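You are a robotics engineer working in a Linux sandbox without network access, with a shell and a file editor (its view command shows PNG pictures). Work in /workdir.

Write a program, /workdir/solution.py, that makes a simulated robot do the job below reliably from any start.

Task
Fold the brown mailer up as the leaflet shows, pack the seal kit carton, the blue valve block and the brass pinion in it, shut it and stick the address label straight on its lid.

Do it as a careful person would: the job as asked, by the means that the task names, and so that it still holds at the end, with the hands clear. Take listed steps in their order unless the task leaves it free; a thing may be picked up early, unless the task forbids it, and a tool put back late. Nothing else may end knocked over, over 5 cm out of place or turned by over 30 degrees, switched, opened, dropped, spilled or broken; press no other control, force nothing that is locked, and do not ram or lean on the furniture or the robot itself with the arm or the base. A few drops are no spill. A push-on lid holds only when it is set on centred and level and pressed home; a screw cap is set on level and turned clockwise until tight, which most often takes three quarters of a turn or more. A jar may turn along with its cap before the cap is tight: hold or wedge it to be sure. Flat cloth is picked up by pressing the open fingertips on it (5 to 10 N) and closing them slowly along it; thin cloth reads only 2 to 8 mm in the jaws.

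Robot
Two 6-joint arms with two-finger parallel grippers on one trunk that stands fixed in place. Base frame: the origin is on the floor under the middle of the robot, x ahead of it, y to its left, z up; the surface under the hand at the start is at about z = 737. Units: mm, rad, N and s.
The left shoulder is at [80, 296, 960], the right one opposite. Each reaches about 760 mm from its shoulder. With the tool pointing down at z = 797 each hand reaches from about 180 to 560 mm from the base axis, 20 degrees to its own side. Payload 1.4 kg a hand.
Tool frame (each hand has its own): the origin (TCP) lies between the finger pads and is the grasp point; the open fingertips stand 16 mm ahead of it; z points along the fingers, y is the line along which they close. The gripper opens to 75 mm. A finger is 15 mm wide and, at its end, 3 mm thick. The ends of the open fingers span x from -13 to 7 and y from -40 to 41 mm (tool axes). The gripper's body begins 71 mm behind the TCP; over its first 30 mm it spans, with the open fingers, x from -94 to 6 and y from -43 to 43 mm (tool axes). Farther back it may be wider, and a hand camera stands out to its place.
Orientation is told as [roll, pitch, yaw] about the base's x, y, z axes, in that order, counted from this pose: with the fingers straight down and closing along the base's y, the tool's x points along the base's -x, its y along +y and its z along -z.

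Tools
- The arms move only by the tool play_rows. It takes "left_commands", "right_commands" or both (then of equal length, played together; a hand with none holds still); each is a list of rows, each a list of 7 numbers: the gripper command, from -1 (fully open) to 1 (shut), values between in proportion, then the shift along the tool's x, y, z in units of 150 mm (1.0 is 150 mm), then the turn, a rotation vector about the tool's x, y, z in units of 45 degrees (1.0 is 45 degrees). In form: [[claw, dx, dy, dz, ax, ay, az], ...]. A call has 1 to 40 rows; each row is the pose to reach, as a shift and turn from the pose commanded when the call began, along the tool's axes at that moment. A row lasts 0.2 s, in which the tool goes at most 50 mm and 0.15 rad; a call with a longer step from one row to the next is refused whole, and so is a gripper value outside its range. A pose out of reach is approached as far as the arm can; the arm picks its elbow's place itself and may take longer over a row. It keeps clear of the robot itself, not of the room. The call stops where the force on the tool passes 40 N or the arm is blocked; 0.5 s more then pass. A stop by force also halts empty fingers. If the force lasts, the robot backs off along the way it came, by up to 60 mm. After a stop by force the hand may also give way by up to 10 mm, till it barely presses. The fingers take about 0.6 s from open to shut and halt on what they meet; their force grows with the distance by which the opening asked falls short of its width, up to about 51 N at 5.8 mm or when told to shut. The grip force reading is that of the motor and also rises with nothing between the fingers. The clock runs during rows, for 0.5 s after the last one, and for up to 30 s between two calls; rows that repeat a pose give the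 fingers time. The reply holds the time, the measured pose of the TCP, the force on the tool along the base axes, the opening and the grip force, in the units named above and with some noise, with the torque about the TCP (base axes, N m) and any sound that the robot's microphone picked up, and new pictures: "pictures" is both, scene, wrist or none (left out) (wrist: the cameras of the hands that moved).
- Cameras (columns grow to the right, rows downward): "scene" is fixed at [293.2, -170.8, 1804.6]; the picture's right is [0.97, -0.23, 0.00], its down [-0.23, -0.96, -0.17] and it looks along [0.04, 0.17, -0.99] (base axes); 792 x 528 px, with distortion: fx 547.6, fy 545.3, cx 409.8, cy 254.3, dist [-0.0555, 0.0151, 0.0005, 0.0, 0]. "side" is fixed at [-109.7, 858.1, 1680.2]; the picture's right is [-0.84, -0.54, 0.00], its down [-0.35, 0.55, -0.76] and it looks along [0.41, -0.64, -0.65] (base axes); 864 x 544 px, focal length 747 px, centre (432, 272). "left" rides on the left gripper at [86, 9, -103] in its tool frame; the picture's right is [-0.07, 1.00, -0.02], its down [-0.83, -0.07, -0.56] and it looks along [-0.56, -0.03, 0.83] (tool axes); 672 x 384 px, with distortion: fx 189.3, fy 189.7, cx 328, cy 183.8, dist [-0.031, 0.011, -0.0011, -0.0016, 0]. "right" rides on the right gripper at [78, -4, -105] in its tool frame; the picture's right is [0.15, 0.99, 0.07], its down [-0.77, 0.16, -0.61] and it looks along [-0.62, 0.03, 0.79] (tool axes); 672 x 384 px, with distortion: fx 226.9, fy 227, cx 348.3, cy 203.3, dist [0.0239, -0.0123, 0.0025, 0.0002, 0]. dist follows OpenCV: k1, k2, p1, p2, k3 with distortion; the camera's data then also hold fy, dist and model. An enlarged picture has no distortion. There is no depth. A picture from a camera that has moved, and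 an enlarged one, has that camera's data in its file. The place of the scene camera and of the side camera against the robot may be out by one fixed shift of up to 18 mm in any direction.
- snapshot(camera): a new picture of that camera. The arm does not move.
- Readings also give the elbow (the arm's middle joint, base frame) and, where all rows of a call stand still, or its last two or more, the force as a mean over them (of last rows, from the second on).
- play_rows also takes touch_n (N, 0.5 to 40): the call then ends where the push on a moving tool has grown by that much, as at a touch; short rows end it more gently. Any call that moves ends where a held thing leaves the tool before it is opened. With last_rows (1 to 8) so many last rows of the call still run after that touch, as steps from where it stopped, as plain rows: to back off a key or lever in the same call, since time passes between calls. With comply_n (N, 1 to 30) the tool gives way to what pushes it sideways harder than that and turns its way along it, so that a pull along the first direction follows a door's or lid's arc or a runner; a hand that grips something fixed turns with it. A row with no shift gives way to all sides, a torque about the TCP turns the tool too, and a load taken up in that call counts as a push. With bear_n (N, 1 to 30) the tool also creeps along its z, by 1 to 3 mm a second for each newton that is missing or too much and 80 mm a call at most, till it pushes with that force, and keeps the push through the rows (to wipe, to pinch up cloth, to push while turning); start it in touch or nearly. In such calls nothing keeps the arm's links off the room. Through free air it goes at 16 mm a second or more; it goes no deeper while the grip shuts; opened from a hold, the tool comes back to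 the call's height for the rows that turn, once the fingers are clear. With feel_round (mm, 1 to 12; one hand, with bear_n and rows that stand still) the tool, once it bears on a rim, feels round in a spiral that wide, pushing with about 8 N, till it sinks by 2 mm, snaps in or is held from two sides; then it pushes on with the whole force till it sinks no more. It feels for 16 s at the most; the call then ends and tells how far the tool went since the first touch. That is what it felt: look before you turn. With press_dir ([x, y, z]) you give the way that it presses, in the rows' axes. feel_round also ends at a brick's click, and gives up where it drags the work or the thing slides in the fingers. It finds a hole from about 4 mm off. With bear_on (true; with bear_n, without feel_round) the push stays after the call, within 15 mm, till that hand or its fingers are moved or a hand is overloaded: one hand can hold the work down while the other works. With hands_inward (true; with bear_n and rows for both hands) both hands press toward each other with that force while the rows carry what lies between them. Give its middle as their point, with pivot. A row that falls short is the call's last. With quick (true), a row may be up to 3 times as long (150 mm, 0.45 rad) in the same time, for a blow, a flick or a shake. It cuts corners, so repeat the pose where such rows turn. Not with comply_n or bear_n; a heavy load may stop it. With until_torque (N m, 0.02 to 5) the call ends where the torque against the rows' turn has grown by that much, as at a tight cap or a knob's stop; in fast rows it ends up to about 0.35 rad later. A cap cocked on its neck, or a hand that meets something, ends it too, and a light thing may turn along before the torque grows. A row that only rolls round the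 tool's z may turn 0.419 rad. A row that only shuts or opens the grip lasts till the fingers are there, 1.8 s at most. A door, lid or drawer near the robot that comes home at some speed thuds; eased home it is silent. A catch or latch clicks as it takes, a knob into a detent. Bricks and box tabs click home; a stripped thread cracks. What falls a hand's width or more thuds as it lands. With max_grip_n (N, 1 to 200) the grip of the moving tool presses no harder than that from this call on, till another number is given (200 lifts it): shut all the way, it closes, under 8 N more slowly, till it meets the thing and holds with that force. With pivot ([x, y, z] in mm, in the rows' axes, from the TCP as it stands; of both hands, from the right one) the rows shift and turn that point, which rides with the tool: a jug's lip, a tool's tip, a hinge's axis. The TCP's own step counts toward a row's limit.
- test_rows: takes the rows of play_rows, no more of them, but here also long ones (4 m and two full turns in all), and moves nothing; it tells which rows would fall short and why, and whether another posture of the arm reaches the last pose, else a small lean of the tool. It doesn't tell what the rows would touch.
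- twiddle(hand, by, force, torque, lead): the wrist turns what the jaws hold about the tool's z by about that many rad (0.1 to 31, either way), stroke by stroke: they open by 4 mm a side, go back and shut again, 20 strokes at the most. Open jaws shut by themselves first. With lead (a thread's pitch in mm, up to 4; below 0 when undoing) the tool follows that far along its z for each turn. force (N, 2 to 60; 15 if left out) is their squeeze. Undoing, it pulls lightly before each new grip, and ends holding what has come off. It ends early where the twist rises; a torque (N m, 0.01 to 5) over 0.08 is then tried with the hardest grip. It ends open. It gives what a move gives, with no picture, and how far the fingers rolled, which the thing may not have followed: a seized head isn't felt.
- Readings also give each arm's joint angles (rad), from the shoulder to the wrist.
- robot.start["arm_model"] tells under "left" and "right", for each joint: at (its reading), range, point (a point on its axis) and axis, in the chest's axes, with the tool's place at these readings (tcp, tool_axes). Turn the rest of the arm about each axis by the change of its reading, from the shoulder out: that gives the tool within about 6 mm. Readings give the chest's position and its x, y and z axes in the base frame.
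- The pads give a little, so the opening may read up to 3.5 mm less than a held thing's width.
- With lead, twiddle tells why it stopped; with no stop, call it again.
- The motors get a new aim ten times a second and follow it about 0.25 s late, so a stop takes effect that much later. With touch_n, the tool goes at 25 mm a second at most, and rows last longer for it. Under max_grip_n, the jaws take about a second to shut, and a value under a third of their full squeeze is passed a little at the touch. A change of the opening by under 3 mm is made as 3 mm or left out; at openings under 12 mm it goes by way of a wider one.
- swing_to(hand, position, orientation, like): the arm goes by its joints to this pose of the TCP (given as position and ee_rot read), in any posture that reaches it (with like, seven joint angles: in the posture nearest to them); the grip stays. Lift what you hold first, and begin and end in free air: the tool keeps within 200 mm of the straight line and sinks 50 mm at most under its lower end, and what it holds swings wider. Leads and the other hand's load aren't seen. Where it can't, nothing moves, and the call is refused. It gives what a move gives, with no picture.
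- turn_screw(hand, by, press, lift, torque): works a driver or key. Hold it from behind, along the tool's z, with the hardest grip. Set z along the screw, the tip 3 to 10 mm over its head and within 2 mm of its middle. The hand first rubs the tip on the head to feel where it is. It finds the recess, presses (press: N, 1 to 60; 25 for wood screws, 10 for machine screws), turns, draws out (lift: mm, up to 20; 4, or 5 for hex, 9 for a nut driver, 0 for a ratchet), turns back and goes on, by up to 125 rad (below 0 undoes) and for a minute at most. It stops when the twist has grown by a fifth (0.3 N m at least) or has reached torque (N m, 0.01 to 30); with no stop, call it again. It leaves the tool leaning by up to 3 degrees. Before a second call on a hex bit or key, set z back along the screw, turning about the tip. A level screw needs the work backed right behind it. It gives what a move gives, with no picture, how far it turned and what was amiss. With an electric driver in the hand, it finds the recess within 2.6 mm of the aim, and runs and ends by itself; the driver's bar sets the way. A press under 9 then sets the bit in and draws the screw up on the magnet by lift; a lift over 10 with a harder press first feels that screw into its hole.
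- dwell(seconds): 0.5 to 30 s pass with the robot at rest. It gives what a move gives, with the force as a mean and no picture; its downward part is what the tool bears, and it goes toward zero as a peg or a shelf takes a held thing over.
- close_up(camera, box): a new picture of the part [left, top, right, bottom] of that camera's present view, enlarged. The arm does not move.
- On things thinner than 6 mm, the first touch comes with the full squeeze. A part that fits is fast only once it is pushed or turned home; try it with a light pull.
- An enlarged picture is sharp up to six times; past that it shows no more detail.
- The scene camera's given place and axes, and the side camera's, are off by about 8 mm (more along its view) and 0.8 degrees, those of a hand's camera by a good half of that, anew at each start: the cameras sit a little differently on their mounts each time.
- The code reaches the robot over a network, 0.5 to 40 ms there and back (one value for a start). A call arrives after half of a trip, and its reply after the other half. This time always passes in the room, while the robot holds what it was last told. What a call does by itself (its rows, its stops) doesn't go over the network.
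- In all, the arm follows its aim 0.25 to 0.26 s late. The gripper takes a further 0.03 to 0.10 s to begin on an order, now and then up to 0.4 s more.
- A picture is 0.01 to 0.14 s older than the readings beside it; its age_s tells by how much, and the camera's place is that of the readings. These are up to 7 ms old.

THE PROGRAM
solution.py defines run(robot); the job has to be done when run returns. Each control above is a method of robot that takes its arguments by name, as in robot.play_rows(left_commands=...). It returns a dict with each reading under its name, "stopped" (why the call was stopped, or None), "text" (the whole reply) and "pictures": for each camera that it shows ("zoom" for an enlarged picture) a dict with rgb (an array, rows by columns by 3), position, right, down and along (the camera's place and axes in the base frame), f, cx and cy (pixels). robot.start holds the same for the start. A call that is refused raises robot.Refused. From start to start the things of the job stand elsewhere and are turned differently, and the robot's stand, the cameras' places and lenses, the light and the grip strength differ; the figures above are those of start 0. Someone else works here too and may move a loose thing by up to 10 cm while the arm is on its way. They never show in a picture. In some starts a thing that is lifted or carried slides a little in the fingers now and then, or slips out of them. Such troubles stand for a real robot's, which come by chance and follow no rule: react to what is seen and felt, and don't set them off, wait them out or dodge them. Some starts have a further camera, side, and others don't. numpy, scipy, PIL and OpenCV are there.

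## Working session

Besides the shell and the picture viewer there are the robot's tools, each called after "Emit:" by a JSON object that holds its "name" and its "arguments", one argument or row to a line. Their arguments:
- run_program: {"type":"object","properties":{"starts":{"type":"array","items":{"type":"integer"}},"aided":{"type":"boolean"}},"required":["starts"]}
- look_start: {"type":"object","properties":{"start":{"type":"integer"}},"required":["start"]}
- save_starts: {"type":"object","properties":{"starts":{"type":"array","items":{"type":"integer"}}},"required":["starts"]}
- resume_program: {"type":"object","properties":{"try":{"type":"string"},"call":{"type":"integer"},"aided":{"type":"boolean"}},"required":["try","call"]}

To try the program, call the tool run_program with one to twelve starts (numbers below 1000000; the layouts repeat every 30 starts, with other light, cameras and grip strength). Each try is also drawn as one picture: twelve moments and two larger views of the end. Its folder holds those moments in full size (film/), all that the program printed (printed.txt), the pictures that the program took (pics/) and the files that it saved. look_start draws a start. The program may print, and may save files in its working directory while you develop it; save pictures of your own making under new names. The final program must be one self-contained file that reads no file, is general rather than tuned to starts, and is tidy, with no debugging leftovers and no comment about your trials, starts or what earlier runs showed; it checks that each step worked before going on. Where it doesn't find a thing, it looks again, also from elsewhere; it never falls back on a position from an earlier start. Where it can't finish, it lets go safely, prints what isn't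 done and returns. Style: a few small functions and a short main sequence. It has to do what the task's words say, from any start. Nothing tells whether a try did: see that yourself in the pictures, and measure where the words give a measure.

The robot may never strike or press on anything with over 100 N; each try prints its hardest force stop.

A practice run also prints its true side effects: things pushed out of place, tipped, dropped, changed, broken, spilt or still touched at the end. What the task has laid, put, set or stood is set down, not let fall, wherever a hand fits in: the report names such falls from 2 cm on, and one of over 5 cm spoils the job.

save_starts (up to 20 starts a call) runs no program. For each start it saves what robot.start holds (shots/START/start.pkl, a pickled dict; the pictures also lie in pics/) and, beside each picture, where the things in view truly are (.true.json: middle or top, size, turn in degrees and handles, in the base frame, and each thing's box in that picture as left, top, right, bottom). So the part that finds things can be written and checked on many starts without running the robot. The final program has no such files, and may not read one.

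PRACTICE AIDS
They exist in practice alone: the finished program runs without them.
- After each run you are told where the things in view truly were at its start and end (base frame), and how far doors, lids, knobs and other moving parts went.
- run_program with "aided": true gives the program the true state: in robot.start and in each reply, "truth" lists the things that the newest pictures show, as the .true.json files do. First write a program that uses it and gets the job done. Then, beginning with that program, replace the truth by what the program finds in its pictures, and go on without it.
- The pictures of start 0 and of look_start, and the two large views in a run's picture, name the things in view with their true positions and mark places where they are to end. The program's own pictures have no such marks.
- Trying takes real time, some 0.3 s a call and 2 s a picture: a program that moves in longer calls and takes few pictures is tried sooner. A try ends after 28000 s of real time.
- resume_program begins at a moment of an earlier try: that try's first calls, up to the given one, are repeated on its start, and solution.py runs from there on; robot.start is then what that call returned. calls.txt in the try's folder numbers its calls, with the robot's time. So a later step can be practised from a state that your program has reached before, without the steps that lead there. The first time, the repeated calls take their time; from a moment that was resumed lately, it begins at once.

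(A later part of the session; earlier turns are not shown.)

```bash
cd /workdir && cat src/bench.py src/main.py; head -c 600 solution.py; tail -30 solution.py
```

```text
# ---------------------------------------------------------------- the work bench

TABLE = ground(vec(500, 50, 0), 900, 1500, 5)
AROUND = ground(100 * X, 480, 520, 5)  # the table under the whole blank, in its axes
BESIDE = vec(-40, 230, 160), leaning(30, 12)  # a pose beside the mailer, out of the scene camera's way


class Bench(Arms):
    """The arms together with the cameras and with what is known of the things."""

    def __init__(self, robot):
        super().__init__(robot)
        self.box, self.label, self.parts, self.plan = Mailer(380, 0, 740, 0), Label(0, 0, 0, 0), {}, {}
        self.scene_error, self.blocks, self.free_top, self.busy, self.doubted = np.zeros(6), BODY, None, "left", 0 * X

    def view(self, hand):
        reply = self.robot.snapshot(camera=hand.side)
        return View(reply["pictures"][hand.side], hand.error, hand)

    def overview(self, middle=None, radius=None):
        """The scene camera's picture: all of it, or enlarged around a place."""
        if middle is None:
            return View(self.robot.snapshot(camera="scene")["pictures"]["scene"], self.scene_error)
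        whole = View(self.robot.start["pictures"]["scene"], self.scene_error)
        ring = whole.pixels(middle + radius * CIRCLE)
        part = np.clip([ring.min(0), ring.max(0)], 0, whole.light.shape[::-1]).astype(int)
        return View(self.robot.close_up(camera="scene", box=part.ravel().tolist())["pictures"]["zoom"], self.scene_error)

    def locate(self, hands_free=True):
        """Sees where the mailer has got to and how its creases stand; free hands get out of the view. Returns the picture."""
        for span, share in (0, 0.55), (300, 0.55), (600, 0.42):
            box = deepcopy(self.box)
            if span and hands_free:
                self.park()
            if span:
                turns = box.pose[3] + np.arange(-60, 61, 12)
                box.pose[:] = np.append(*spot(self.overview(), box.pattern(), box.pose[:3], span, span, turns)[1:])
            view = self.overview(box(60, 0, 0), 340)
            keep(self, view)  #DEV
            count = align([view], box, [(box.pose, (20, 20, 0, 6))] + [(angle, 8) for angle in box.fold.values() if angle % 90])
            located(self, view, count / len(silhouette(box.faces(), view.camera()[0], 0)[0]), box)  #DEV
            if count > share * len(silhouette(box.faces(), view.camera()[0], 0)[0]):
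                self.box = box
                return view
        raise Failed("the mailer is not to be seen as it should be")

    def check_folds(self, field=AROUND, most=1500):
        """Sees to it that at most so many square mm of card still show where the folded panels lay."""
        view, points = self.locate(), self.box(field.reshape(-1, 3))
        brown = sample(view.brown, view.pixels(points)[None])[0]
        card = [covered(self.box.faces(), view.camera()[0], points + 8 * way) for way in CIRCLE[::3]]
        bare = covered(Mailer(*self.box.pose).faces(), self.box(1e4 * Z), points) & ~np.any(card, 0) & (self.inland(points) > 10)
        limit = (np.nanpercentile(brown[np.all(card, 0)], 75) + np.nanmedian(brown[~np.any(card, 0)])) / 2
        log('  stray', 25 * (brown[bare] > limit).sum())  #DEV
        self.expect(25 * (brown[bare] > limit).sum() <= most, "a flap has not stayed folded")

    def pale(self, field):
        """The points of a field over the shut lid where no brown card shows."""
        view = self.overview(self.box(0, 0, 75), 200)
        brown = sample(view.brown, view.pixels(self.box(field)))
        return field[ndimage.binary_opening(brown < np.percentile(brown, 85) - 0.25, iterations=3)]

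    def free_end(self, hand):
        """How far the label, which slopes down over the lid, stands out of the fingers, and how far to their left.
        Where it does not show against the lid, it is taken to sit as it was gripped."""
        tips, slope = self.box.local(hand.at), spin(39 * Y)
        patch = (self.pale(tips + ground(59 * X, 68, 150, 1) @ slope.T) - tips) @ slope
        log('  free end', len(patch), len(patch) and (patch[:, 0].max().round(), patch[:, 1].mean().round(1)))  #DEV
        shows = 1800 < len(patch) < 4100 and patch[:, 0].max() < 90 and abs(patch[:, 1].mean()) < 9
        return (patch[:, 0].max(), patch[:, 1].mean()) if shows else Label.free_end

    def inland(self, points):
        """How far points are from the table's edge and from whatever stands on it for good."""
        return ndimage.map_coordinates(self.free_top, np.moveaxis(points - TABLE[0, 0], -1, 0)[:2] / 5, order=1, cval=-99)

    def easiest(self, hand, choices, path, enough=12, blocks=None):
        """Returns the first choice whose path(choice) leaves the hand enough room, or else the best one; and that room."""
        rooms = []
        for choice in choices:
            rooms.append(hand.room_along(path(choice), blocks or self.blocks))
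            if rooms[-1] > enough:
                break
        return choices[np.argmax(rooms)], max(rooms)

    def work(self, hand, *waypoints, **options):
        """Plays waypoints given in the mailer's axes. If the other hand holds it down, that one braces against the push."""
        steps, other = {hand: hand.steps(self.box.placed(hand.sign, *w) for w in waypoints)}, self.other(hand)
        self.busy = hand.side
        if other.push[2] < -5:
            steps[other] = [(other.p, other.R, other.gap, other.push * Z - 0.65 * force * LEVEL) for *_, force in steps[hand]]
        self.play(steps, **options)

    def other(self, hand):
        return self.right if hand is self.left else self.left

    def above(self, hand, p):
        """A place over p that is higher than the things on the table, and easier to reach."""
        return p + max(0, self.box.pose[2] + 130 - p[2]) * (Z + (vec(330, 300 * hand.sign, 0) - p) * LEVEL / 700)

    def travel(self, hand, p, R):
        start, end = self.above(hand, hand.p), self.above(hand, p)
        if start[2] > hand.p[2] + 5:
            self.go(hand, to(start))
        self.swing(hand, end, R)
        if end[2] > p[2] + 5:
            self.go(hand, to(p))

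    def reach(self, hand, p, R):
        self.travel(hand, *self.box.placed(hand.sign, p, R)[:2])

    def where(self, hand):
        return self.box.local(hand.at) * (1, hand.sign, 1)

    def meets(self, hand):
        """Whether something stands against the hand's push."""
        return hand.force @ unit(hand.push) > 1.6

    def clicks(self):
        return self.heard.count("click")

    def holds(self, hand, least, most):
        return least < hand.width < most

    def pinches(self, hand, least, most, what):
        self.expect(self.holds(hand, least, most), f"the fingers are {hand.width:.0f} mm apart on {what}")
        hand.pinching = True

    def park(self, *hands):
        for hand in hands or self.hands:
            if not hand.parked:
                self.travel(hand, *hand.rest)

    def withdraw(self, hand):
        """Lets go of whatever the hand has, a part only after setting it down, and backs out."""
        if hand.gap == 0 and hand.width > 20:
            with suppress(Failed):
                self.go(hand, to(hand.at * LEVEL + (self.box.pose[2] + 3) * Z), touch_n=10)
        with suppress(Failed):
            self.go(hand, to(hand.at, hand.axes), to(gap=min(hand.width + 14, 75), wait=0.6), to(hand.at - 45 * hand.axes[:, 2], speed=60))
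        with suppress(Failed):
            self.go(hand, to(self.above(hand, hand.p) + 10 * hand.sign * Y), max_grip_n=200)

    def retreat(self):
        """Takes both hands away, the one that holds the work last."""
        for hand in sorted(self.hands, key=lambda hand: hand.side != self.busy):
            if not hand.parked:
                self.withdraw(hand)
        self.park()

    def expect(self, condition, complaint):
        if not condition:
            raise Failed(complaint)


class Rehearsal(Bench):
    """Goes through a step in thought only, and notes the hands' poses from where the mailer lies at first."""

    def __init__(self, bench, box):
        super().__init__(bench.robot)
        self.box, self.origin, self.label, self.blocks, self.poses = deepcopy(box), box(0, 0, 0), bench.label, bench.blocks, {}
        for hand, real in zip(self.hands, bench.hands):
            hand.error, hand.p, hand.R = real.error, *box.placed(hand.sign, *BESIDE)[:2]

    def play(self, steps, **options):
        for hand in steps:
            for hand.p, hand.R, hand.gap, hand.push in steps[hand]:
                hand.reading = hand.aim_for(hand.p, hand.R, 0 * X)
                for p, R in (hand.p, hand.R), hand.aim_for(hand.p, hand.R, hand.push):
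                    roughly = hand.sign, *p // 12, *R.ravel() // 0.15, hand.gap // 15
                    self.poses[roughly] = hand.sign, p - self.origin, R, hand.gap

    def swing(self, hand, p, R):
        self.play({hand: [(p, R, hand.gap, 0 * X)]})

    def locate(self):
        pass

    def check_folds(self, field, most):
        pass

    def meets(self, hand):
        return True

    def clicks(self):
        return 2

    def free_end(self, hand):
        return Label.free_end

    def holds(self, hand, least, most):
        return True

    def expect(self, condition, complaint):
        pass


# ---------------------------------------------------------------- the job

SIDES = "right", "left"

# For each step: how the mailer is slid to its place, what is fetched for it, and the ways of doing it.
STEPS = {
    "raise the front wall": (drag, None, [partial(raise_front, side=side) for side in SIDES]),
    "bend the front wall": (drag, None, [partial(bend_front, side=side, y=y) for y in (42, 80) for side in SIDES]),
    **{f"fold the {side} front ear": (shift, None, [partial(fold_front_ear, side=side)]) for side in SIDES[::-1]},
    **{f"fold the {side} back ear": (shift, None, [partial(fold_back_ear, side=side)]) for side in SIDES},
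    "roll the left wall": (shift, None, [partial(first_side, ahead=ahead) for ahead in (0, 30, 60)]),
    "roll the right wall": (shift, None, [second_side]),
    **{"pack the " + name: (shift, partial(fetch, name=name), [partial(stow, name=name)]) for name in PARTS},
    "shut the lid": (shift, None, [shut_lid]),
    "stick the label on": (partial(drag, grip=vec(0, 85, 75)), peel_label, [stick_label]),
    "rub the label down": (partial(drag, grip=vec(0, 85, 75)), None, [rub_label])}


def lay_out(bench):
    """Brings the flat blank to its first place, and has a closer look at it there."""
    clear_parts(bench)
    bench.park()
    bench.locate()
    make_room(bench, next(iter(STEPS)))
    calibrate(bench, bench.box)


def carry_out(bench, name):
    get = STEPS[name][1]
    bench.locate()
    make_room(bench, name)
    if get:
        get(bench)
        with suppress(Failed):  # the loaded arm may hide the mailer
            bench.locate(hands_free=False)
    bench.plan[name].action(bench)
    bench.check_folds()
    del bench.plan[name]


def persist(bench, step):
    """Does a step. If it fails, the hands back off and it is begun anew from how the mailer lies then."""
    before = deepcopy(bench.box.fold)
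    for _ in range(2):
        try:  #DEV
            return step(bench)  #DEV
        except Failed as e:  #DEV
            failure(bench, 'RETRY', e)  #DEV
        #FINAL with suppress(Failed):
        #FINAL     return step(bench)
        bench.retreat()
        bench.box.fold = deepcopy(before)
    step(bench)


def run(robot):
    bench = Bench(robot)
    job = {"find the things": survey, "plan the work": make_plan, "lay the blank out": lay_out,
           **{name: partial(carry_out, name=name) for name in STEPS}, "check the label": check_label}
    try:
        for name in list(job):
            persist(bench, job[name])
            del job[name]
    except Exception as trouble:
        print(f"Stopped: {trouble}. Not done: {', '.join(job)}.")
        with suppress(Failed):
            bench.retreat()
import re
from contextlib import suppress
from copy import deepcopy
from functools import partial

import cv2
import numpy as np
from scipy import ndimage
from scipy.spatial import cKDTree
from scipy.spatial.transform import Rotation

X, Y, Z = np.eye(3)
LEVEL = X + Y


class Failed(Exception):
    """A step could not be done."""


# ---------------------------------------------------------------- geometry

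def vec(*a):
    return np.array(a, float)


def unit(v):
    return np.asarray(v) / np.linalg.norm(v, axis=-1, keepdims=True)


def dot(a, b):
    return (a * b).sum(-1)


def spin(degreesdef bad_ear(bench, side):
    """The fingers come along the outside of the wall, as the ear may stand bent back.
    Then one swings it in and squeezes it toward the wall, which the other one backs."""
    hand = getattr(bench, side)
    R, hinge, other = FRONT_WALL[1], vec(-67, 105, 46), bench.other(hand)
    hold_wall(bench, other, FRONT_WALL, 15)

    def straddle(angle, behind):
        inner = 38 * toward(Y, X, angle) - 3 * toward(X, -Y, angle)
        return to(hinge + (inner[0] - behind) / 2 * X + inner[1] * Y, R, max(inner[0] + behind, 0), speed=60)

    bench.reach(hand, hinge + (-26, 40, 80), R)
    bench.work(hand, to(hinge + (5, 40, 55), gap=0, wait=0.4), to(hinge + (5, 40, 0), speed=70), to(hinge + (-26, 40, 0), speed=70))
    state(bench, 'swept')  #DEV
    for a, b in (20, 14), (50, 14), (75, 14), (95, 14), (120, 10), (145, 4), (160, 2):
        bench.work(hand, straddle(a, b))
        state(bench, a)  #DEV
    leave(bench, hand, to(wait=2), straddle(130, 8), straddle(100, 12), straddle(75, 12), to(hinge + (12, 15, 80)))
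    let_go(bench, other, 30)
    bench.box.folded(85, side + " front ear")
    bench.check_folds(ground(vec(-105, 105 * hand.sign, 0), 70, 120, 5), 150)



_good = fold_front_ear; ONCE = [1]
def fold_front_ear(bench, side):
    (bad_ear if ONCE and ONCE.pop() else _good)(bench, side)

RESUME=('earL', 'eJzsnXk8VVv4/ylDg6RIikqlkigNRGFt85h5rMzzEDJUKIlUZKqOSDI1UChjUbJ2SMjUyOEYQzKXSqXy2zh073Hv3Uff+73d+3399h+O81h7789+e9Y6z37W2evxoQsXp6GlGd2OEHiD6MxNHRwIyjlB9DamjhauBEMC75jZ1dbCkhBE52Bp5UYYfWftSFCmDaK3dHFxciEEsTu673P22Ghs7uRiuXGfu4ObramLi6kHIYjJ2MXS3MnR1c3F3dyNcI4QRD/WkhDE6Ggx3uQcQZnGnyBNa0Y4SdAk8CrTKi/wJ9gwBdFbuHk4W47uMsNKhBBwavyvM4NoxQiqqqpKI9g29kOZxo1gFiB9iiZsk9k6Hn9wYJktgh67B2JEhCLXd7UCWr+V61VTR0DJxaW2IvAu1AokXDnE+hEc+6CqjIhzIxVWnzqgfB9YVtTb/TKnF87YtpaZjqsNVPAF2D9TqYWDDiGc7O9HoNji0013vOnRlAHpMHHmdpjDyCkX6HEXKl7iO+p6uxIi9YyGy08/AQRMThCdi6WrG8Fmrg3z6MXZsExc2kzsDUeANAfNb7dmH2T8lxBkdOc/2Et55omx/RR+tx/NACT/4kPxnub3dsptAI6e5wT2T3CxNLWwdbT+C6VbamKyWsQOIg4XzsweLHRDPjSEEhO3B+Eqra3efyVcuRs+zcvdr91SCqrzR3j6HjeCct7OeYaK6YDvZmkHZ2wfWPWtUCVo4VO4Z9X3pKbQZjiyYp/1QHIZDE4NGbIP6ZpQSn/Q1sLNhiCPbC0f3SqCZlqbOhNsZgcxuGIOa+qC+YkNh/Ss8evbhhBOYIKCZjnbOprbjF5fQNBMU9t9f3GZicFRjEM6B5G9BjsfaGOX+ak08UOgEv5lbnZ8Hs6l2w3r3T8c1Z5bCtZ5Bl6retoIfFpEkk613gKCTYW+h2/0ge5Bjeay2ifwKkO+4iu/ZqhGeFS2KLEMOkvMzt50fvIy6ZzdXW2o9ZvfbGNOx4h1NDdTc6r9jnJ/Wue/2BN1yn01JHAQoU0+v6UkzQ05veaWyLx144CCaDX/< truncated 217184 characters >m5z5Sba9cBU+ifgmcr2pxoug5wVl3KtkHCz4bYwZl8F/ozMgrrjhr7mTtnmzR2y0Oa8X35XvfKPT7yvVMl0eLdk8ptv8SdoJ7YZ2RLuindHuaIe0y0zpsOjH9He93fzwFT4N+GHhO0p+D7wEL6V51XLr6jmjzzxpXLn4HrflBXUZ/HFoc9FdyTriTfIFzQ1vOfn2oPhCJLneq7NdmzJX8xed+Inj+B7jHs6XrC7Muf6ZMz/JdrK4Ch/FTPFWPPeg5QWdfLfEc6MrII4wXnPirwvWPXF1+13GqIM+6hA+4NIzDV7z4rvylm908ftKtUyXR/Obx3SLb7QL2gnthnZEu6Kd0e5oh7RLXfrXYclxUrYcfIVPA35Y+I6SzwMfwUOR76s8ZPe/zr7B5rsOuO6KFaGCtrxgYntpfuPQoOmuvjjpiO59IhGTL9C4pWm8DDrecupM8+0L4Xe911TxV7bmLzrxEyXf4zz6c/+6MOf6Z275SbbZnyquyjRvRfvId17Qje8mbjA+43P0BsQX3Y9s3AUP5sV35Svf6Ob3lWqZLo/mN4/pjG+0A9oF7YR2QzuiXUk/kHqnrsOSz6VsOfgKnwb8sPAdxd8dPATvRH4PvKTjS5m15JG9nhoyqEx8jsva8oIByQtmehyaL92VjnsRky/44MHdf1jy8qhmg7fcdKb59oXwWu81Q/jL9INMzV904idKvsd55Dp84zhwkVd+km1nXjJTuCpTvBXtiPaV67ygjJOb8N2U6AuIJ+Av1jOF9+I8bnxXvvONTr+v+H1VyZfp8mjJ5jGJbzx32gHtQrczaSf4cuF/is98G75qsk4OPg34YeE7ir876+jAM5HPAx/h6/BdweyFEyeXWgd37f/R4gdtn9L6bvtt9+HgtryglIHLC6Y7Ds217uqqwic/vv6BiDpj+0dWdp/ZNF4GHW85dab59oWQ9uvqw0WZKv7K9vxFJ36idOIXt/M68ZZz/TOv/CTbzrwk388Urso0b0V7A/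/TTrOdF5T4riTeGz0B8YNxWtdHF2y7X32x9Jti8z0vvitf+Ubwl9PvSz/P5Mt0eTS/eUx9H6VE94W+vr714qt018nBpwE/LHxH8XdnHR1wGPk78BC80959zpz6/QKb78LnQb9v7PmIbXnBzdtR8POCyY5Dc6W76rWq/z/XvxNRn9fMW7L7zXa8DDrectOZ8ryC6sNFmSz+ytX8RSd+cpZO/OKF45LNTzo/d+YlM42r8G3kuWSKt2I8QLulPdPOszUek/eIGZfBf9ff8o/6XbvYuAs85sV35SvfyLr3Tr8vXY/ky3R5NC/8Ff8d8pCtCF9le50cfBrww8J3FH931tEBh8F3gX/gmcBd0g+sH1Y/c+Vnp5dY31Tusvc515dYx5wzZM35H9n81tSRO/foPLstL5jYrppfXtBtHCq4WwkvmTXd1dI5+9+1sUNUXXhI9Zyv/27Hy6DjLTedaVB9uCSOpYy/cjV/0aWfuZVNzuu2zqzf/KTzc2deMlu4Ch9HfB0zzVvRjnV7HG7aPf2BfpKp8Rh8N7oCGbcb/EV8ceO70H/mK98ovt7iJ2X7fcXvX33yZbo8mhv+ip+fPGQLwle8r/O1To6ux1jjh4XvKP7urKMDDoPv0ve3yPBK5O/058WW8LiSN7PzjPq9UWI9Pfa7a4YsKZG405YXbKl5QeKg4GfBE6VKdHfCn5Up8etIWXd15TN7ffXGQVETL/V7oiiweMvNrzDfvhBePlzEyWTxF/E0T/MXXY/3wnGp5iedn7vlJbOFq3he+DyKn0TGeSvaO/2A/kG/oT+Rd0t1PCY6EyXjchNPOA485uS7mFeT63wj+EvWSzHxEr+v+HlV8mWqPJob/tLtR8pmjK+Ctk6OPC9T4jsKL8Q6OuAw+C7wDTwS+TrwD/wXfNcJ3y8YtOLIYmveXUvPPfAim99Cz4WPaVtesHXlBWXeqJJ5pEr80pT4zyrx/1eyzpKSdSxddVfT33j63trToiZeSrsLLN5y05kG3YeLeJks/srX/MXEz5t+zyeOM/3Wb37Sbb8Hr5ZxXIWfNnFCf2+gEt/5jPNW9Av6C/2I/kW/gy/S5/Mej8k8KRM/+Bz8RXxx8l3MV3bDX9nKN4K/hKcQv86xSngMeQ7Jl6nyaE78pestecdmhK+Cvk6Ovs7RTUr83VlHBxwG30VeEd4IHAbeAXdJ/7HkPSbrnxZZq7859Opjv7DX4fks/ELB6Qts/dbdswe+WVfclhdMbG+tLy8ofv9K1lOSeoX1/SiokPpVqKHnzB53+ZCI1DOiOp93+D1L66NKeFK5X8WBw1tefoW6vQfPhwtf5mTxV77nLzpxivP7bjguM/6qvvOSWcdV+GuLr7yJE7JuovGTzDRvRf+hX9Hf6If0T3AO+T94Kud4jBL+m3jCccybYX6yF/7KVr5RdDVKdDYGT4oOR/pn8mWqPFr8+/Bg9c0PXwVtnRw3nbvc1yYl6+iAw+C7yCui3yIfB76BRxL+15L3kiX9yeQZ4bdKpz556riGIuvoy+c8uM/+dh6RdXnQz6PzIh/Zlhds3XnB1WV/PebZ4RXq2Zde22HHdRVq5o3XFT0+LaJOuv2tmV/uEVVq5WPXXfKXqBKdnxLdX+DwlptfYdB9uFjHMln8le/5i3zOcc7vO3FchvOTrsc5ebVc4SpZF9Gsf6LPM9TECf27p6q/Lb5lxlW7Zp63op/R/+iX9FdwD/lAeCvxUTR8N/GDcRrzZJiPjO+LG/7KVr4R/CXzwpTMExP8WqxkHTq5n/7LVHk0+DLykui/iFPMZ8Q3gnEfPqj4NOCHhe8oeJx2xHqFxInmuk5Oqjp3fZ4zXEvWK4TvIq+Ifov8G3gG3oj8nLxnDN8l7yHBH2OsI/5w1XO9nx8j68xv5gsR79+2Tp55iuQX0X2Rn4RHA++15QVbd15Q48CoOmKXtw59+/2oknmqJk4HBW95+RUG3YfLrA/uE38FZf4in3Oc8/uU4JhM5Sf95iU5vxMHZhtXdVvXXb31/BA1fs7j7/R8fqiq2PPGr3dcKbyEsuPEom9fnf7G06ebddMzzVvRH+mn9F/x81Him2j8W2QdEDMug/9m/jHH4afnhr+ylW8Ef3Fd4nOkdpsXXffSJ8VKeAR9n9f4L5Pl0eDLyEsyLkZnz3xGfCPw58IHFZ8G4gu+o/i7s44O6xUGfZ2cbOncdX/xLlkXmrwi+i108uAXeCLyceAb+C95r1g3LRg4bfxZNr+Fvut/nvl5Vf/6MdYzgxt+XdJ3rLVo5l5X3dzJ1mvhC4HuCn09OjDwG7wa+I96ct1tecHWlRfU9Y2ZuCw+IIHBW25+hUH34XKu9+oXfwVl/iKfc1zi+hy/MbiF4zOVn/Sbl+T8bjgw27iK9yXjL33e09SLL3X5oKz+dN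HF23FCP8ffqRPXffdV6aLM81b0W/FJlHZcpmTdD2nnNt9N/MDXBf88fIrd8Bd8WKbzjeAv8eU2OEzzPiVK9Mb6+db7L/3yaPBl5CXRf6GzZz4jvhHMKyTe4NOAHxa+o/i7Ez94vwRtnZxc6dz1cxnhuySfhn4LnTx4BV6I/Bs6J3kfWPJ+sKS/mTyj1lHaei7ye91nv/r1ywPHmPmK4yf3/fjFL8dauv/jJ++tu4JnAw9Sb+4D94X71JYXbJl5wVf+d9nYiwfGzHiX+JxvvOXlVxh0Hy7Gqfq83vgrKPMXKfmc4/ge5wG3ZDo/6Tcv6cRTThyYK1xV/rvdCrabYK/vTn7oySEF3ccf39jObh2720jLXoeUOAEPIuPpjPNWB3045cozXytTnYq/ffeLinK1tMuIgy/7plxVvBt6pfv0kPFxwS8PX2I3/AX/JeviZizfCP6SdeTUygEru3w6aLP8o1zf3087fuMj3Uv18y7wX3rxaNxP8pLov9BnocMC/zKvEP8Gnit+WMQT3he8P3if5HudnHzp3MmHxauB76iPEv0WOnnwCTwQ+TZwGPpxifcG38i4xvBbF39x+eMr24+y9rl2v0tPVqOMjv7S1ate/2CEPT8RHAXOypQfA/eF+8R94z5yX9vygs07L6jxYMzEY8a9+cZbXn6FQffh4j3sF38FZf4iJZ9zHN8Dp2QrP+mVl3Tj1Zw4kPrlClfp8w9XMzresrx4nxHmfdt549bPbWwvPkntzlAS12Ue4mgTJ0QPYniTTPNWup2F1PVLzu1999O2Px4+xKz3wHjNib/eK+q34uz2IYO7iEPp5hvBX9Rfv29K1bANxfd//n+lol8qVeKrra9D+S/deDRwFnwWeUPiEjos9O7MK8S/gXhP/Od9wPuB9wXvj3yvk5Ntnbtcj/hIDRM/dDtPiM5I1+d03yU6efAIvA/5NXAbuAXcJfHckvhuCX9s8nX6/HYeUccBW6+l75eNs+CzcuXHwH3lPnPfeQ5tecHmkRcsbHfZhj73xsw4l7icL7zl5VcYdB8u53qvXvgraPMXKfmc4/geflDZyk965SXdeDV+n/pQP+qbK1wFr40up2bgEVc8/6w9/pLxssk3oZ8Wna1p9zJvXIk/T8Z4q0GTSofM6xo2vsOs78A6WvDgTvz10/1v+H3RVSETdxjfpZtvBH8dfvOKrnvOL1Nnv77Hkn0vKVPlQ/t/9YvJZarHkwe+PCRm5yPjzaDYf+nEceAs4hR5Q/RZ6LDQuxO/iefEd+I98Z/3QUvVubvpsCQuid/BEMlT2XlCdEXgiPjplP+S+YjwPOTTnLiNeXgSny2J15boHw1/JHyyJeMeS/qnNeX90W+9utD24wJnwWeRNwyKHwPPJfE5sb5YW14wKHnBHb78+sg33omZOMx4N194S98nd7/CoPtwOdd79cJfQZm/qPupXfI5x/G9bOcnvfKSbrwav099qB/11ecfmDNcpXHcSCVxW353lJmHxvtadLXi9zBWyTxxM2+OOCH+0krW8UiZt9L3xV6PlHWz2CaOgL/+Ed5jbX1FWL39yYjy9QeHzXgO3tyN7/LKNzrx17qPr754v9+Uy3MsVw17HBSe2LVc8ImNy/Rz9F+C48BZ8FnkDdFncZ+Jz8Qb4ndr0bl76bCkP4meyc4TMs9N4pXREYEbEviZev8lvg/kz9xwG/4Gkl8wfJfMM7FED2lJ3t7ot9DNS381OAs+i7wheUB08C3Fj4F20pYXzE5ecKfnr1/6/i6VZnyr70co53jLy6+wufhwoW/1i7+CMn9R9zO75HOO43vZzk+64Se+78arOfEU9aO++IJyf3KFq9BD0+5kPKxkPKxkvpI81yIl/jtKfA5N/krW7TC6JPJl9d322+7Dwf55q5lq8LWLFoZV7cZ2k6r72OuREjdY54H1tPT12bgLnpy448Z3eeUbwV/Uc+Cug/fp94aNwxZs/NU3j/21XL28YO8DlywuV9ftdM+kqpsFN833LsFx4DLyksRX4i3xl/mKrUXn7leHJbywyUd58VjohsAJ8DESt5Iu8ddCl+SG28Ap5CXFJ8XwWzLvxOi5pP8afgmcBZ9Fng99Fjp45hu2NJ/2xHbTlhfMVF7wYDXtleMGVpr4yzg313jLy68w6D5czvVevfCXvq/Bmb8YP0+9XfI5xzm/l638pBd+cuPVnHiK+lFf+D58QfGvyhWuEj2H0Usz/1/mgUt97PZNu2fenKyHpmTdWfHZsufzwfvsdvT5j46+15u30uOFCsEFETMeY/0s1iktvatbbemlFYYXJ84wnnPyXX7zjeAv3R9Cqt8PM0+YNjUkvE9InXVBzW3dh4ckzxZSV63tePSovnY88iqJl9wX8o7ou9DRM1+xtejcvXRYcr6keSx0Qu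AC+BfyXPq8pyRdokPywm3kJdF/iR+d3q9OtWR+r9FvSX82OAs+i7yh/n1bB898Q3BVa/FpT2hnpt215QX95gUfVcO6zZpaaca1xOFc4S2/foVB9+EivjKO9cJfQZu/KPHMlHzOcXwv2/lJL/zkxqu54SnqC9+H7oX7hX9VrnAVcUHmI5n2Ck+Lz5Osy6Emdbl+wd5r7PHXfjs+NrH3+6VGl3T6titH/+fzMpNvQ4dOnAhb3Za81q0pb/Xpcwtf23NFhep0RKc3bxxm89ysSxp/HsURiXcRE1cYv7nxXV75Rif+uvKCq69fcljY1POy2N8+ntgxrHpv2LBw5r9CakjdV4u7f9yIl4o6bDPwXYk/a9xLcBp8GHlH9F3EH+YrBkXnni8dVqZ4LPTX8C3ktcAJun8PSrr0wm3wPei/4LvALdK/DV8k/dvgLPgs8obos9DBg5vwdcA/q7nnBdPVXdEuaacmT7L5+6QtLyi4sNLEXeJirvCWl19h0H24aAeMY8kXeOGvoMxfBG/QHyj5nOP4HvuzlZ/0wk9uvBq/78RT1Be+D/4Pv/X4fmX7V+UKV4mfjslHaR6t2Oit9XuhRHX5v6rJ31n2fDh0RIy/CifuWvXDgHLxMy03vI/W9YaMfkq3s7B6+dmF35Wcb/NWozoef8kh10SEp42a9d53vnr4Pt9/ZccRxmvw4m58l1e+0Ym/9HgjrKZ0Wz/wpPvDErfD6sVHhhywYY6dj1yxz9lPHDUtrO9DfdMSnAYfRjxC34WOPtc6d/IfQdNhpctjyXxcg7OY10YeC1wA/pL+nXTphdvAXeQnhZ8W//WhlvDTRr8FzoLPIm+IPgtcxHxDfB3wz8KntKXkBTOtu6Id065p57R7+kFryQuui+424763K814lrxBtvGWX7/CoPtwMY4lX+CFv4I2f5H5TPo9ZZd8znG5yk964Sc3Xo3fpz5OPEX94f9Yx4b7hy8o875yhatKa7pcdsRTjfHhlOf++dRxJeqOW/q2+9m99vxA9NgFc0/47R372/Ps6Efokhh/VZ477ItDbw8ZvHH59BmLz3sgrD76R+S88/vaOGjWm/ft+eTvIuqoDv2sz9dGVOXIDde1Oysq7TWqLnro4H1nzYya8Rk8OHHFyXd9cdIR3ftEIjKO8MZfDUetvL/DJRVq2etTew2vtvOP1JP48/XuleMX9KxQG26bFz2ou52fpDQ4Tfgw8o7ou+D1Mq1zJw7Q34Oiw8o2j0VeCpylv/9bw2uBA+BbEua71SdfeuE28pOirzT8D3lF0VcanAWfFT+/stfxQQfPfEN8HfDPwqcUP/iWnhfMtO6Kdk8/oF/QT+g39KOWkhe8suebk2btUmXyBIxrs423vPwKm4sPF/kC+C4v/BW0+YvMG5d4Y0o+57hc5Sf94icnr8bvUx8nnqL+8H/cH9axwW8dX1DyubnCVeiANG6wedztRt5StKxTmfBrZUavrfFguSr8YnJJt3YhqX/I5NcYfx2zvqjizp0qRPffiF9m7XtF+30j4iMfUe/fu13ZM4dFpT3acWLN+v+eMX+fmOG9iSOM1xpv2r21p9l819I5+9+1sUNU9VrV/5/r3/HGX0OrRu198oF2vAGH6fvdWM8jP/r+ny9UyPp+dj5Tt08bp8GHkXdE34WOPlmdO/kF8g3kH4KiwyI/gx9JrngsWQ/B4Cz4LI2DjjfvffgVJ/5KtfTCbejA9PEDZd7fSVJfG2fBZ4Fr0Gehg2e+oY4vtn8WPqX4wTvXO2xtecFM667oJ/Qb+hH9in5Gv6MfNpe84Ppbb3x9cr8qExdNviBLeAudqpdfYdB9uMBd6DJ4/l74K2jzF/Hn0f3PLvmc43KVn3TLSzrxk5NX4/epjxuegv+TOGrWB+R+4reOLyj+VbnCVTsV7fr5I5favgv4QPW5pf+wKZ/a8wNXbhh394S15WZeXvz7a0JqWcHG9U8XN+KMDS/P7rE2rL5bdcqh68P2+OuTZ9/uNW5CRF3x5IUDNv47or6d+t3026ZF1di36y4u6hRTY/r32W+neTbPTdwAd8GDl4T7bT1vvc13xX9/flTiozf+2veDHsPufzSiLr983U6xxRHVsP0T93SZE1F/2HbXLg/VR0w9wWVnDv7bDjuW2row+DDyjui70NFzX4zOXfIB5Afgx4PmN0p+G/6W+RrMi801jyXreZr3OHxW4vv9N4ZPccNfqZZuuA3cJf52ht8SfzuDs8At5A3RZzl9UPF1wD8L/gk+Cn7Kub5hW14wO34M9Cv6Gf2Ofki/pJ/Sb+nHQckLvvvYDz3mTaoy+QF0GNnCW379CoPuw4Uug+cNrnbDX4Gbvyj+POTDwBuU5nM5js+znZ90y0s68RPn5/f4fepD/Zx4ivsAHwg/yPqAjKN0HD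rD9Hf8q3KGq+I63DLV/r8vfl/1XpnRER13T/mt/Z4rN/PqVpT32+rClSHh3WxeW+NEm/eBNxq8+NFej62yx187H141N/JyVPycYur0yhO7jv/QjhOMx+C9De4qOuapH2bE1KUXPbZwcHFMbbP+uHN7H+sff83sOuaZviVRyQdEDY+m9TZRNfLTlZf8+6dR1eeGB5f9sG1UfffI9E82bhU1fBh8F/ourht+H76feBIUHRbtEvxP+yafjW6Q+Rn54rGcOAs+i/e5/t7RpiRP5Ya/Ui3dcBt6e1mfwejBwCX6+3be0MsHFX4Jvgn+CT4Kfgq+qm395vz4MdAP6Zf0U/ot/Zh+TT+n3xMHcpUXLN26z69fuaNKHbjtzgPX/RBVOzy+4Nyi+6MZx1u/f+CsJW8s8vYrDLoPF/leni842gt/BW3+Ij6ItPN4vevtks85Llf5SWde0g0/cX5+j9+nPtTPDU/BB3K/WHeZ+8s6Nvit4wuKf1WucNWDQ7oOPeV0e7w1b89Vj510jO1vQD9iPINO6ZRbJt09Yr7Na3/63CM3n3xTRMXGzjr6g59F1UuvXfbG6kVR1ffbzu+sO8TGTeFPlnS5/NeV6tb9bh/yrxU2z03c0HGvUh31dJfyRd0rZZwZUx9GDn1t9ive+Ou6ff728/v2ipl4A7/+bW3D/dc8F1Vr357w2x7L7fhFPeHDDD8v1wV/HxQdFu2HcRB8M+0QvA+vSv4anaD+nfzxWG44i/c3eEvey6b0wl+plm64TdYXNbgDnAWf5dcHFT4Jfgm+Cf4JPgp+Cr6qbf3mYPkx0G/px/Rr+jn9njhAXCBOEDeII5nKC+r6V6mDLv36Dwtnx+R9Hss43nrhrVm3rz3a268w6D5cPE9wM/ykF/4K2vxFdEVa3/I7wTd2yeccl6v8pDMv6YWf+D1+n/pQP+rrxFPwgfCD8IX4crM+IH6SjKPwBcW/Kle4So/PQ6p4j4/3fPvPIdHf2/Ps0CERF3R+08636ftr66c0foypUWUvnLD39Jhcb6Ua9e/njxl5WaXM56gycYLx2IU79J/47geV6syLr5jT8HBlY7/ddtXV8yrVhjHb7rVbnTf+0rqKmHrrqCPu+Mv1Mcm3xtTkTyZcNXFczPBoG/qu/27fYTYfBu9F3IGPy7UOC50AekzmvdA/6Y+0L9od+F7HMXs+Yb54LL84i/e1E28lvs97eeKvVEs33IYeDJzl1wcVvgj+CD4Jfgm+Cf4JPgp+Cr5KfPuNL6mMQ8061G3rNwfDj4F+Tr8nDhAXiBPEDeIIcYU4Q9whDvnNC5557fclr+5Yrf5QeuS9++1TKbxJLGN467zosnXhHSOefoW59oVI1YcLnAwfSd7XDX8Fbf4i+It1PXT+5Qzpf3bJ5xyXq/ykMy/phZ/4PX6f+lA/6uuGp+AH4QvF38bcb9YHZB0b/NbxBeV55gpX4RNVULB66R6zwmrozk9WT93YOO4atlv3N+sq1EHPz9n6gE8rjG6J+YHk467d5Y+rdlkTNbwSvPakKe2vu6O8Up12+rUH3PlRpbrsV10HPF1tj7/guTXOrFLlRedPuW1klegjqtQrN+w87dGfeuOvx4ccd+lOIyoNTwYOu+2hGzeO2qkRn035pNPS7208Bu8Vv3/zbR0X15dpHRb9nXEV/DU6AfSY5Cvon4yDaE+0M/A8vGm+eCzRUSWNsyideMtZeuGvVEsnbnPqwbx8UOGD4Ifgi+CP4JPgl+Cb4J/go+Cn4KskPloyDjV5RPy0WJea9RNZ5wf9V9v6zfn1YyAuECeIG8QR4gpxhrhDHCIuEaeIb8RB4qXGh9XqseLXtx9yZ6WJs5nCW/q95u1XmCtfiFR9uMDF8I/wXejp3PBX0OYvos+Gp+F9oO+fXfJ5rvOTzrykF37i9/h96kP9qC/1d+Ip3ovcP/hDHW/GmHWXWR9Q3x/bb51xFP5VucJV8MD4GzDvDt8FrcuPqD2emPDgnIG2Durz3k82fHh8TPKeMdX/xX+t6mJVCk9n89oaVzaOv96e8MWsQdXq13ceeU/VCdXqqOreV127V7W6J1R60fdfVannTzxr6c3P+sdf+j5XqsPDnVfMfMX+XeIPeAzeCxxI/dHLp6rDYv4M85SZt01/Z1wFf814ST/3YjPvhf7JOIj2Q7sCv+eLxxJeR3DTseY9miLOonS+t03phb9SLd30YG7+EfA98D/wQfBD8EXwR/BJ8EvwTWY+ofBR8FPwVbp+Z+hSyXb9CEueq+yX+YisV11v69r1fslT4qeK71d92/rN+fJjII4QV4gzxB3iEHGJOEXcIt4RF7X+ulqt+9XIiWXH2vEvXbx18ayKWzdMsHWrXn6FufKFSNWHC9xFXhf9nBf+Ctr8RfJdrFOLrkj3Y7vk81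znJ515SS/8xO/x+9SH+lFf6u+Gp3hPwh+y7hz3n3WXWR+Q54bfOnga/6r49eQAV3U5bM/OFW/a81uYl3fQm4tPffhoW8d0cLeKpzv8IqauW1Tz+a63xgxvVNLt6NW3zq+U+lapt85e8O38+VVqz0XvqSndq1XHtRvKJy+sVrENu87+7ZpqaXfV6uuqiTXTLq028cMLf02Y85fZV91Vpf5037xL3rusyvDnj20184X7i6rUsjmnrznl5CrDe5n8oui40Mt76bCYV43eAF0n82eYp2z8YKS/07/hr9EJoMfkedM/GQfRXmhH+eKxRHckPh79zHsyVZwl72svvOUsne/3tEsv/wj4HPgd+B74H/gg+CH4Ivgj+CT4Jfgm+Cf4KPgp+Cpdv+DjK/m81eUFM+3HQNwhDhGXiFPELcaVxD/i5H2/ezFa/WSVOvCr2bE106rSxluXd1vxzJKOMU+/wlz5Quh2kLwPF/wieVz0csxLcMNfQZu/CP5inVpwGPkvHQfsks9znZ905iX94ifz+1If6kd9qT/X48RT8BG8N+ETV39z6NXHflEkvhH2usv0b9axwW+d5804Kle4Ss9Lt/2stJ9E1OjJ9fzHxnjw9XavXNipUvBzpfroh23+94IONu80bKuli37arlryoY14yXr+T7dtVaN6Ti16ZvTUGvXeNe3uPHZYjbrvq7FHHvmLGnX3HaMPPX27Gk/8BQ+m22G1OuTW/qsf3LVa2qP9++QX0XGhb0DvgH6MedJcPzx4vBkVVNi+7zJ/hnnK3G/6O+Mq+Gt0AvRX+in9k3EQ7SNfPBbrlct72bwHZR5dyjgLfsMNbznLJPFXqqUlvycleML259Kl4A+DR8An4BXwC3jG1rnrz23fUb3f9sPS+wU/qeaHr+Q4KVtvXjDTfgzEKeIWcYxxJvGwbHD/Y3qfUS1xInW8RT4SH52qZUOi94909yvMlS9Eqj5cPB/0cfBdzPd0w19Bm78I/oKXQZ9dNqfP+sXbCP/azi75PNf5SbbZz/Fe+Infpz7Uj/pSf67HDU9xP3mPzrtr6bkHXmTz0ejtWHeZ9QFZxwZ8jS8o/lW5wlUP77/3+K9uauxPfVd985Nd7Xl86JrQCdw27SczO31aqT6e9Uqn6ZEqVXrOhefUvFelRhV2vOfeEpuvGvDfvV7vXFyj9rz1giHbv1Mj7apG/efIT3bp+kSNtC9v/LXftD9ddtNH1eo3P6/5Q8/V1Wrot4NKvrzH5r3IL6KjZ74i+jDmQRM3GJ/Bg6M3QNcJ38/8Svxg6O+Mq+jP6ATor/RT+ifjoHzxWPjCsT457znxeZJ2cGLKOAs+g7yRE28lvp97+cZf6ZVt+CrxejKPr+S8Sn5HtltfXjDTfgzENeLolVvvrW/t3Nq5pQ0dS+smnj03UtWwbfm4utLaUPncyE8iOw1q9/u5kc4z5p46t+egrQZ1aNzodkm/bu1c/jadqK6hY1lJ9cS5583t2bD1xLJQTSj+73bjx02M1kbH1WzhtE+vbvx7o1w3lPnScAtusOL123pCtCJSu4Vvv19y08uHf/bG8h7bXHhlv1nrlm9eqYaO5eMmb+mnL5v/7WEf3PXJ8tu+eGFwaec3Cl8ese5//vbzZ5frny6pGldTsYVv/3W3/z716aqnCg8689IVX/d8aHnP8xseqNz+M/3trcJzB1gX/TK86a+hfdmUxq0pR7J1duPWuOJ4PRvahzdtXdRd7+tYHp34Y5e7tf7Nnse8PWT2vJorlj926WGTD92/qLDkl8N7H7y4z/JD++39ybtHHpx4+VtXjysPVc1t2GZCSXm0pPGfrUsqQkUT5w4oXNa5dPALX9zW0GFCRencwZ3bD+7WYVCHGXPruN9JPbtzK6w+8T8ZZDdc5vPZ7Xx9n5uX/mrZ8kFnTD/q5cc+K9xz2Gt7nVtyT2ESz+7jwn99/48pHx94U2HdnG4dR+y0ttDfs+vU/hczur76buGyuzt82NDz4cJzv1wytPLaj+PPLrYo1q7dAKtyjTyg+MOrO3DzhxcZv/nDq1x1TePftZ4P74HZ23ze9cT5hT3q2l+73V5/5KEV/uf82EO1c0YW+nx4D3Sd8Yv2nU6K/bWxmoPrtxo8v71+dh2rQmH/jy7+xE6LyaOrteKXV+/30T04cNMdnF6476KPTuy18TO5hMhyX4/u4VOv2v+PdR8XVk2ZuvCQfucurx5x3l33lfp9dLO+D214r2Rtoe4K05bL2TZ/dGF9UTy6BZta6dM8Onph/NGFdbjxfHT/U3PLVg9tPa2QfkYp/dBvv7t/h+PG3/J/OzR9dBOj5UlGzHVjrWs3NbsL/2jFt5dc5/PR3f98u7fab//p8leLJg3Zt+vLyUXMvyxf96djD3lu+aivH3jtD9+/Xzj1iY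N+fcVT7/uMmDf8dOHDj+z+TOHJt+5wQo+695Y/+cuVf+lV8+Hmj27GqM1D5jnt6IObHtZZsmVu5339b3pSXdRF386C9oOLdRRrDGO1E+pqI/Eb2ql0QuMlFVSXRKtCE+KfdKwpqQ7Ndexo2KbxpVU7ITR3zNyeA6xJuu8PsEa2k39m9I7/E9r0qKbKUZXsLJ4v/2zXTo7qcHbJ5LkDlND1DR1ro1W1cwe1a9ghPG5cbVHtuPFFU/U5ZhTwA0fpr9Y17DwxVFJVUBmtLSgrmVDb2BIaKx07ovHHmu6J/arx4/h5Lu4s56lTnFC/YEKxozlmaL3s6s8/vaW+sWMqN2320ZuxYxu3BrWLHccX7UrOp5K7bH73CqI1NGBd0R/d29Ch8br1VU+mtr8ztT3KWdsQlRxVv3kluad1DZ1Lq+pCBZNKqiaFCkqrxpVV2r/fdJd9py5YIuedavHbEdc7ZfGID0u4U6p8vted+jN3qrGdlUycWDA+WhPd/FkmfmxX72za0jnPuT7IvtTK/NMrsXon+H+QO5aUl08INdakqqS0MWiZ+jk+tytYJ/VSU3vLyS6Z0uT+US/6T7t2iRUUPUSTCl4ynnPWU8G9E9pSPLoVhCeMq6ktCJVMsOu75cPs6o+XWqvDqONM/ZBDDdtGSmrKq0ITG9to/NAaJYf2pTnM1PcvVLIpxk9qPLIx0tRNqGksO5ZMiU6Mf2354mvicGBA4cVT3xlw167nDCj8XC6+Yevx0UnjavXZz6L5dTcVGSmHdagZtyl6HH6vfo1tPzFSV1s0bnyoRn9zRL3jpjpv0iYg0Njrahr/nVxSVeV2k5yHbdYIP5cqTaQ1Ev9iJfFj4kdNHSo764o5SnpxSax808/JzYmF5byFn53Z8+sVl545YPnqeHnQZu0iYn6bJnDWeOdvxza1nXr5SqySb/zI/diz6YVuusSCTRHI3I0tHbTZveDizAMz9UnjIrl1Z3V2njR+kYVfaQizxYvcq2n9f6RjbPEo+zInrpGK1HC99IvNH/lEgud4/jFdwuVu0BuW0xuW0xvsu1FbICeL0dzoCvpuqMPjoCC8xbuxz48EgHF1tU36gMdx9h2plTui5Fe8HvxyHnzhFh48XUUd0OSk/lv3j3TjH7vSLR9mX+gU3jTV8511Sr2FT6GFRwucJ41fKF9JooXrZ9W0H2/xqM2ep9RIDc/g86zleQrD1qQjP6Db/xYvc/eEC9C9k0cJXHU9JhG5TqBfigK4sSvpyw5t4ZVlLtA8WVO5hFfWBBrK6HrHxcoryxq+Wo+1fLyyfqwf/tg7y+O4zSKYXLEaqxy1S4hgPLBS51EuEcxfM5Cnr0Y0aVtpvbRKS8oqE8P5lg6y78X5a6Qa0flbuBcXUNkqn/fCV88/n58MrXH+dno9v+nN2OJR9t04B8w3uMnT2RzOSL2bduV0WsY5cmvVcT/eMgrX+njTd024zvgVmk5yy6aquR0QW8hZzyuQnz/VeXWxRZtf3GIujmta3iQmxG7npFN5wk2j350Jj/quJB91VbS8YHK0pmLzCLjF4xKjYD1jlGH1jno1AfkXCgBTZzifzxZBvnn0T25CNY3QxlxQQsSsFyCt+jvPLhGTr/mJmD/S9X/sPm3psMTbNG2mVCrcpHbO23QRzSeazG3aQrxIuE3TTpSTls5P/zZ1Trz+aLndTZrusjvIhX+Wnx7obDNpdJALiuVckmhzdpB6+coWO0in+BC8IBwKlTsorIQdic928hppeWdzOQYIbEZhjeVpjuEocVA2FJaM1P1QWPAAznhVW9cYjsJVJeM3r7vbIYlXcTEPxXI+lCYt9PcROeLYdo5Dt9iR3Z9iQgu9iIb5W+fZk2+hdQ1bV5TUVcQvsSlZ2lGTpfqmrpmk2039SF0eMEOX7XqqTaSp+7e7Lv74hxMWTLJK96no99LPzrBm9bj7qB1/PsPa67ndX13b66D4t0N1vf4f3AuvzQ==')
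STOP='rollR'
```

Emit:
{"name": "resume_program", "arguments": {
  "try": "107_start255",
  "call": 184,
  "aided": true
}}

```text
start 255: the program ran to its end; ended at 290 s after 6 calls; force stops 0; side effects: none; picture: runs/111_start255/film.png
truly, at the start (base frame, mm): brown mailer middle [370.0, 93.0, 742.0], turned -89.0 degrees; seal kit carton middle [642.0, 348.0, 748.0], turned 19.0 degrees; brown mailer inside top [374.0, 93.0, 743.0], turned -89.0 degrees; blue valve block middle [472.0, 306.0, 749.0], turned 133.0 degrees; brass pinion middle [410.0, 445.0, 748.0], turned -44.0 degrees; address label middle [349.0, -419.0, 815.0], turned -71.0 degrees; brown mailer right front ear middle [272.0, -45.0, 742.0], turned to -0.0 degrees (shut 90.0, open 0.0); brown mailer left inner wall middle [364.0, 317.0, 742.0], turned to 0.0 degrees (shut 90.0, open 0.0); brown mailer left wall top middle [365.0, 277.0, 742.0], turned to 0.0 degrees (shut 90.0, open 0.0); brown mailer left front ear middle [265.0, 225.0, 742.0], turned to -0.0 degrees (shut 90.0, open 0.0); brown mailer right outer wall middle [374.0, -52.0, 742.0], turned to -0.0 degrees (shut 90.0, open 0.0); brown mailer left outer wall middle [366.0, 238.0, 742.0], turned to 0.0 degrees (shut 90.0, open 0.0); brown mailer right wall top middle [375.0, -92.0, 742.0], turned to 0.0 degrees (shut 90.0, open 0.0); brown mailer front wall middle [267.0, 90.0, 742.0], turned to 0.0 degrees (shut 90.0, open 0.0); brown mailer right inner wall middle [376.0, -131.0, 742.0], turned to 0.0 degrees (shut 90.0, open 0.0); brown mailer left back ear middle [468.0, 230.0, 742.0], turned to 0.0 degrees (shut 90.0, open 0.0)
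truly, at the end (base frame, mm): brown mailer middle [336.0, 41.0, 742.0], turned -100.0 degrees; seal kit carton middle [642.0, 348.0, 748.0], turned 19.0 degrees; brown mailer inside top [340.0, 40.0, 743.0], turned -100.0 degrees; blue valve block middle [507.0, 420.0, 749.0], turned -165.0 degrees; brass pinion middle [410.0, 445.0, 748.0], turned -44.0 degrees; address label middle [349.0, -419.0, 815.0], turned -71.0 degrees; label feeder middle [382.0, -408.0, 778.0], turned -71.0 degrees
truly, parts that move: brown mailer right front ear turns from 90 (shut) to 0 (open) degrees: -0 at the start, -0 to -0 on the way, 0 at the end; brown mailer left inner wall turns from 90 (shut) to 0 (open) degrees: 0 at the start, 0 to 0 on the way, -0 at the end; brown mailer left wall top turns from 90 (shut) to 0 (open) degrees: 0 at the start, 0 to 0.1 on the way, 0 at the end; brown mailer left front ear turns from 90 (shut) to 0 (open) degrees: -0 at the start, -0 to 42.6 on the way, 7.7 at the end; brown mailer right outer wall turns from 90 (shut) to 0 (open) degrees: -0 at the start, -0 to -0 on the way, 0 at the end; brown mailer left outer wall turns from 90 (shut) to 0 (open) degrees: 0 at the start, 0 to 0 on the way, 0 at the end; brown mailer right wall top turns from 90 (shut) to 0 (open) degrees: 0 at the start, 0 to 0.1 on the way, 0 at the end; brown mailer front wall turns from 90 (shut) to 0 (open) degrees: 0 at the start, 0 to 29.5 on the way, 5.5 at the end
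```

```bash
cd /workdir && ls runs/111_start255; cat runs/111_start255/printed.txt | cut -c1-400; cat runs/111_start255/log.txt | cut -c1-300 | head -40; tail -12 runs/111_start255/calls.txt | cut -c1-200
```

```text
calls.txt
ck_earL.pkl
film
film.png
k01.pkl
k02.pkl
log.txt
pics
printed.txt
s01.jpg
s02.jpg
s03.jpg
solution.py
== earL call 184
  loc k1 0.11 [344. 105. -12.] err [12. 61. -1.] F=85
  loc k2 0.67 [332.  44. -10.] err [0.6 0.3 0.6] F=85
EXC AttributeError("'Need' object has no attribute 'raised'") carry_out:1696 make_room:972 room:922
[exc] 289 l=(-413,431,219 e -1,-0,0 w20 F-0.0,-0.1,0.2 N2) r=(-225,-632,219 e 0,-1,1 w0 F0.3,0.1,0.5 N0) box=336,41,742,-10,0 FW=6 LFE=8

179 272.1 s play_rows
180 275.8 s play_rows
181 280.3 s play_rows
182 284.8 s play_rows
183 284.8 s close_up
184 284.9 s close_up
185 285.0 s close_up
186 286.8 s swing_to
187 289.1 s swing_to
188 289.2 s snapshot
189 289.8 s close_up
190 290.0 s close_up
```

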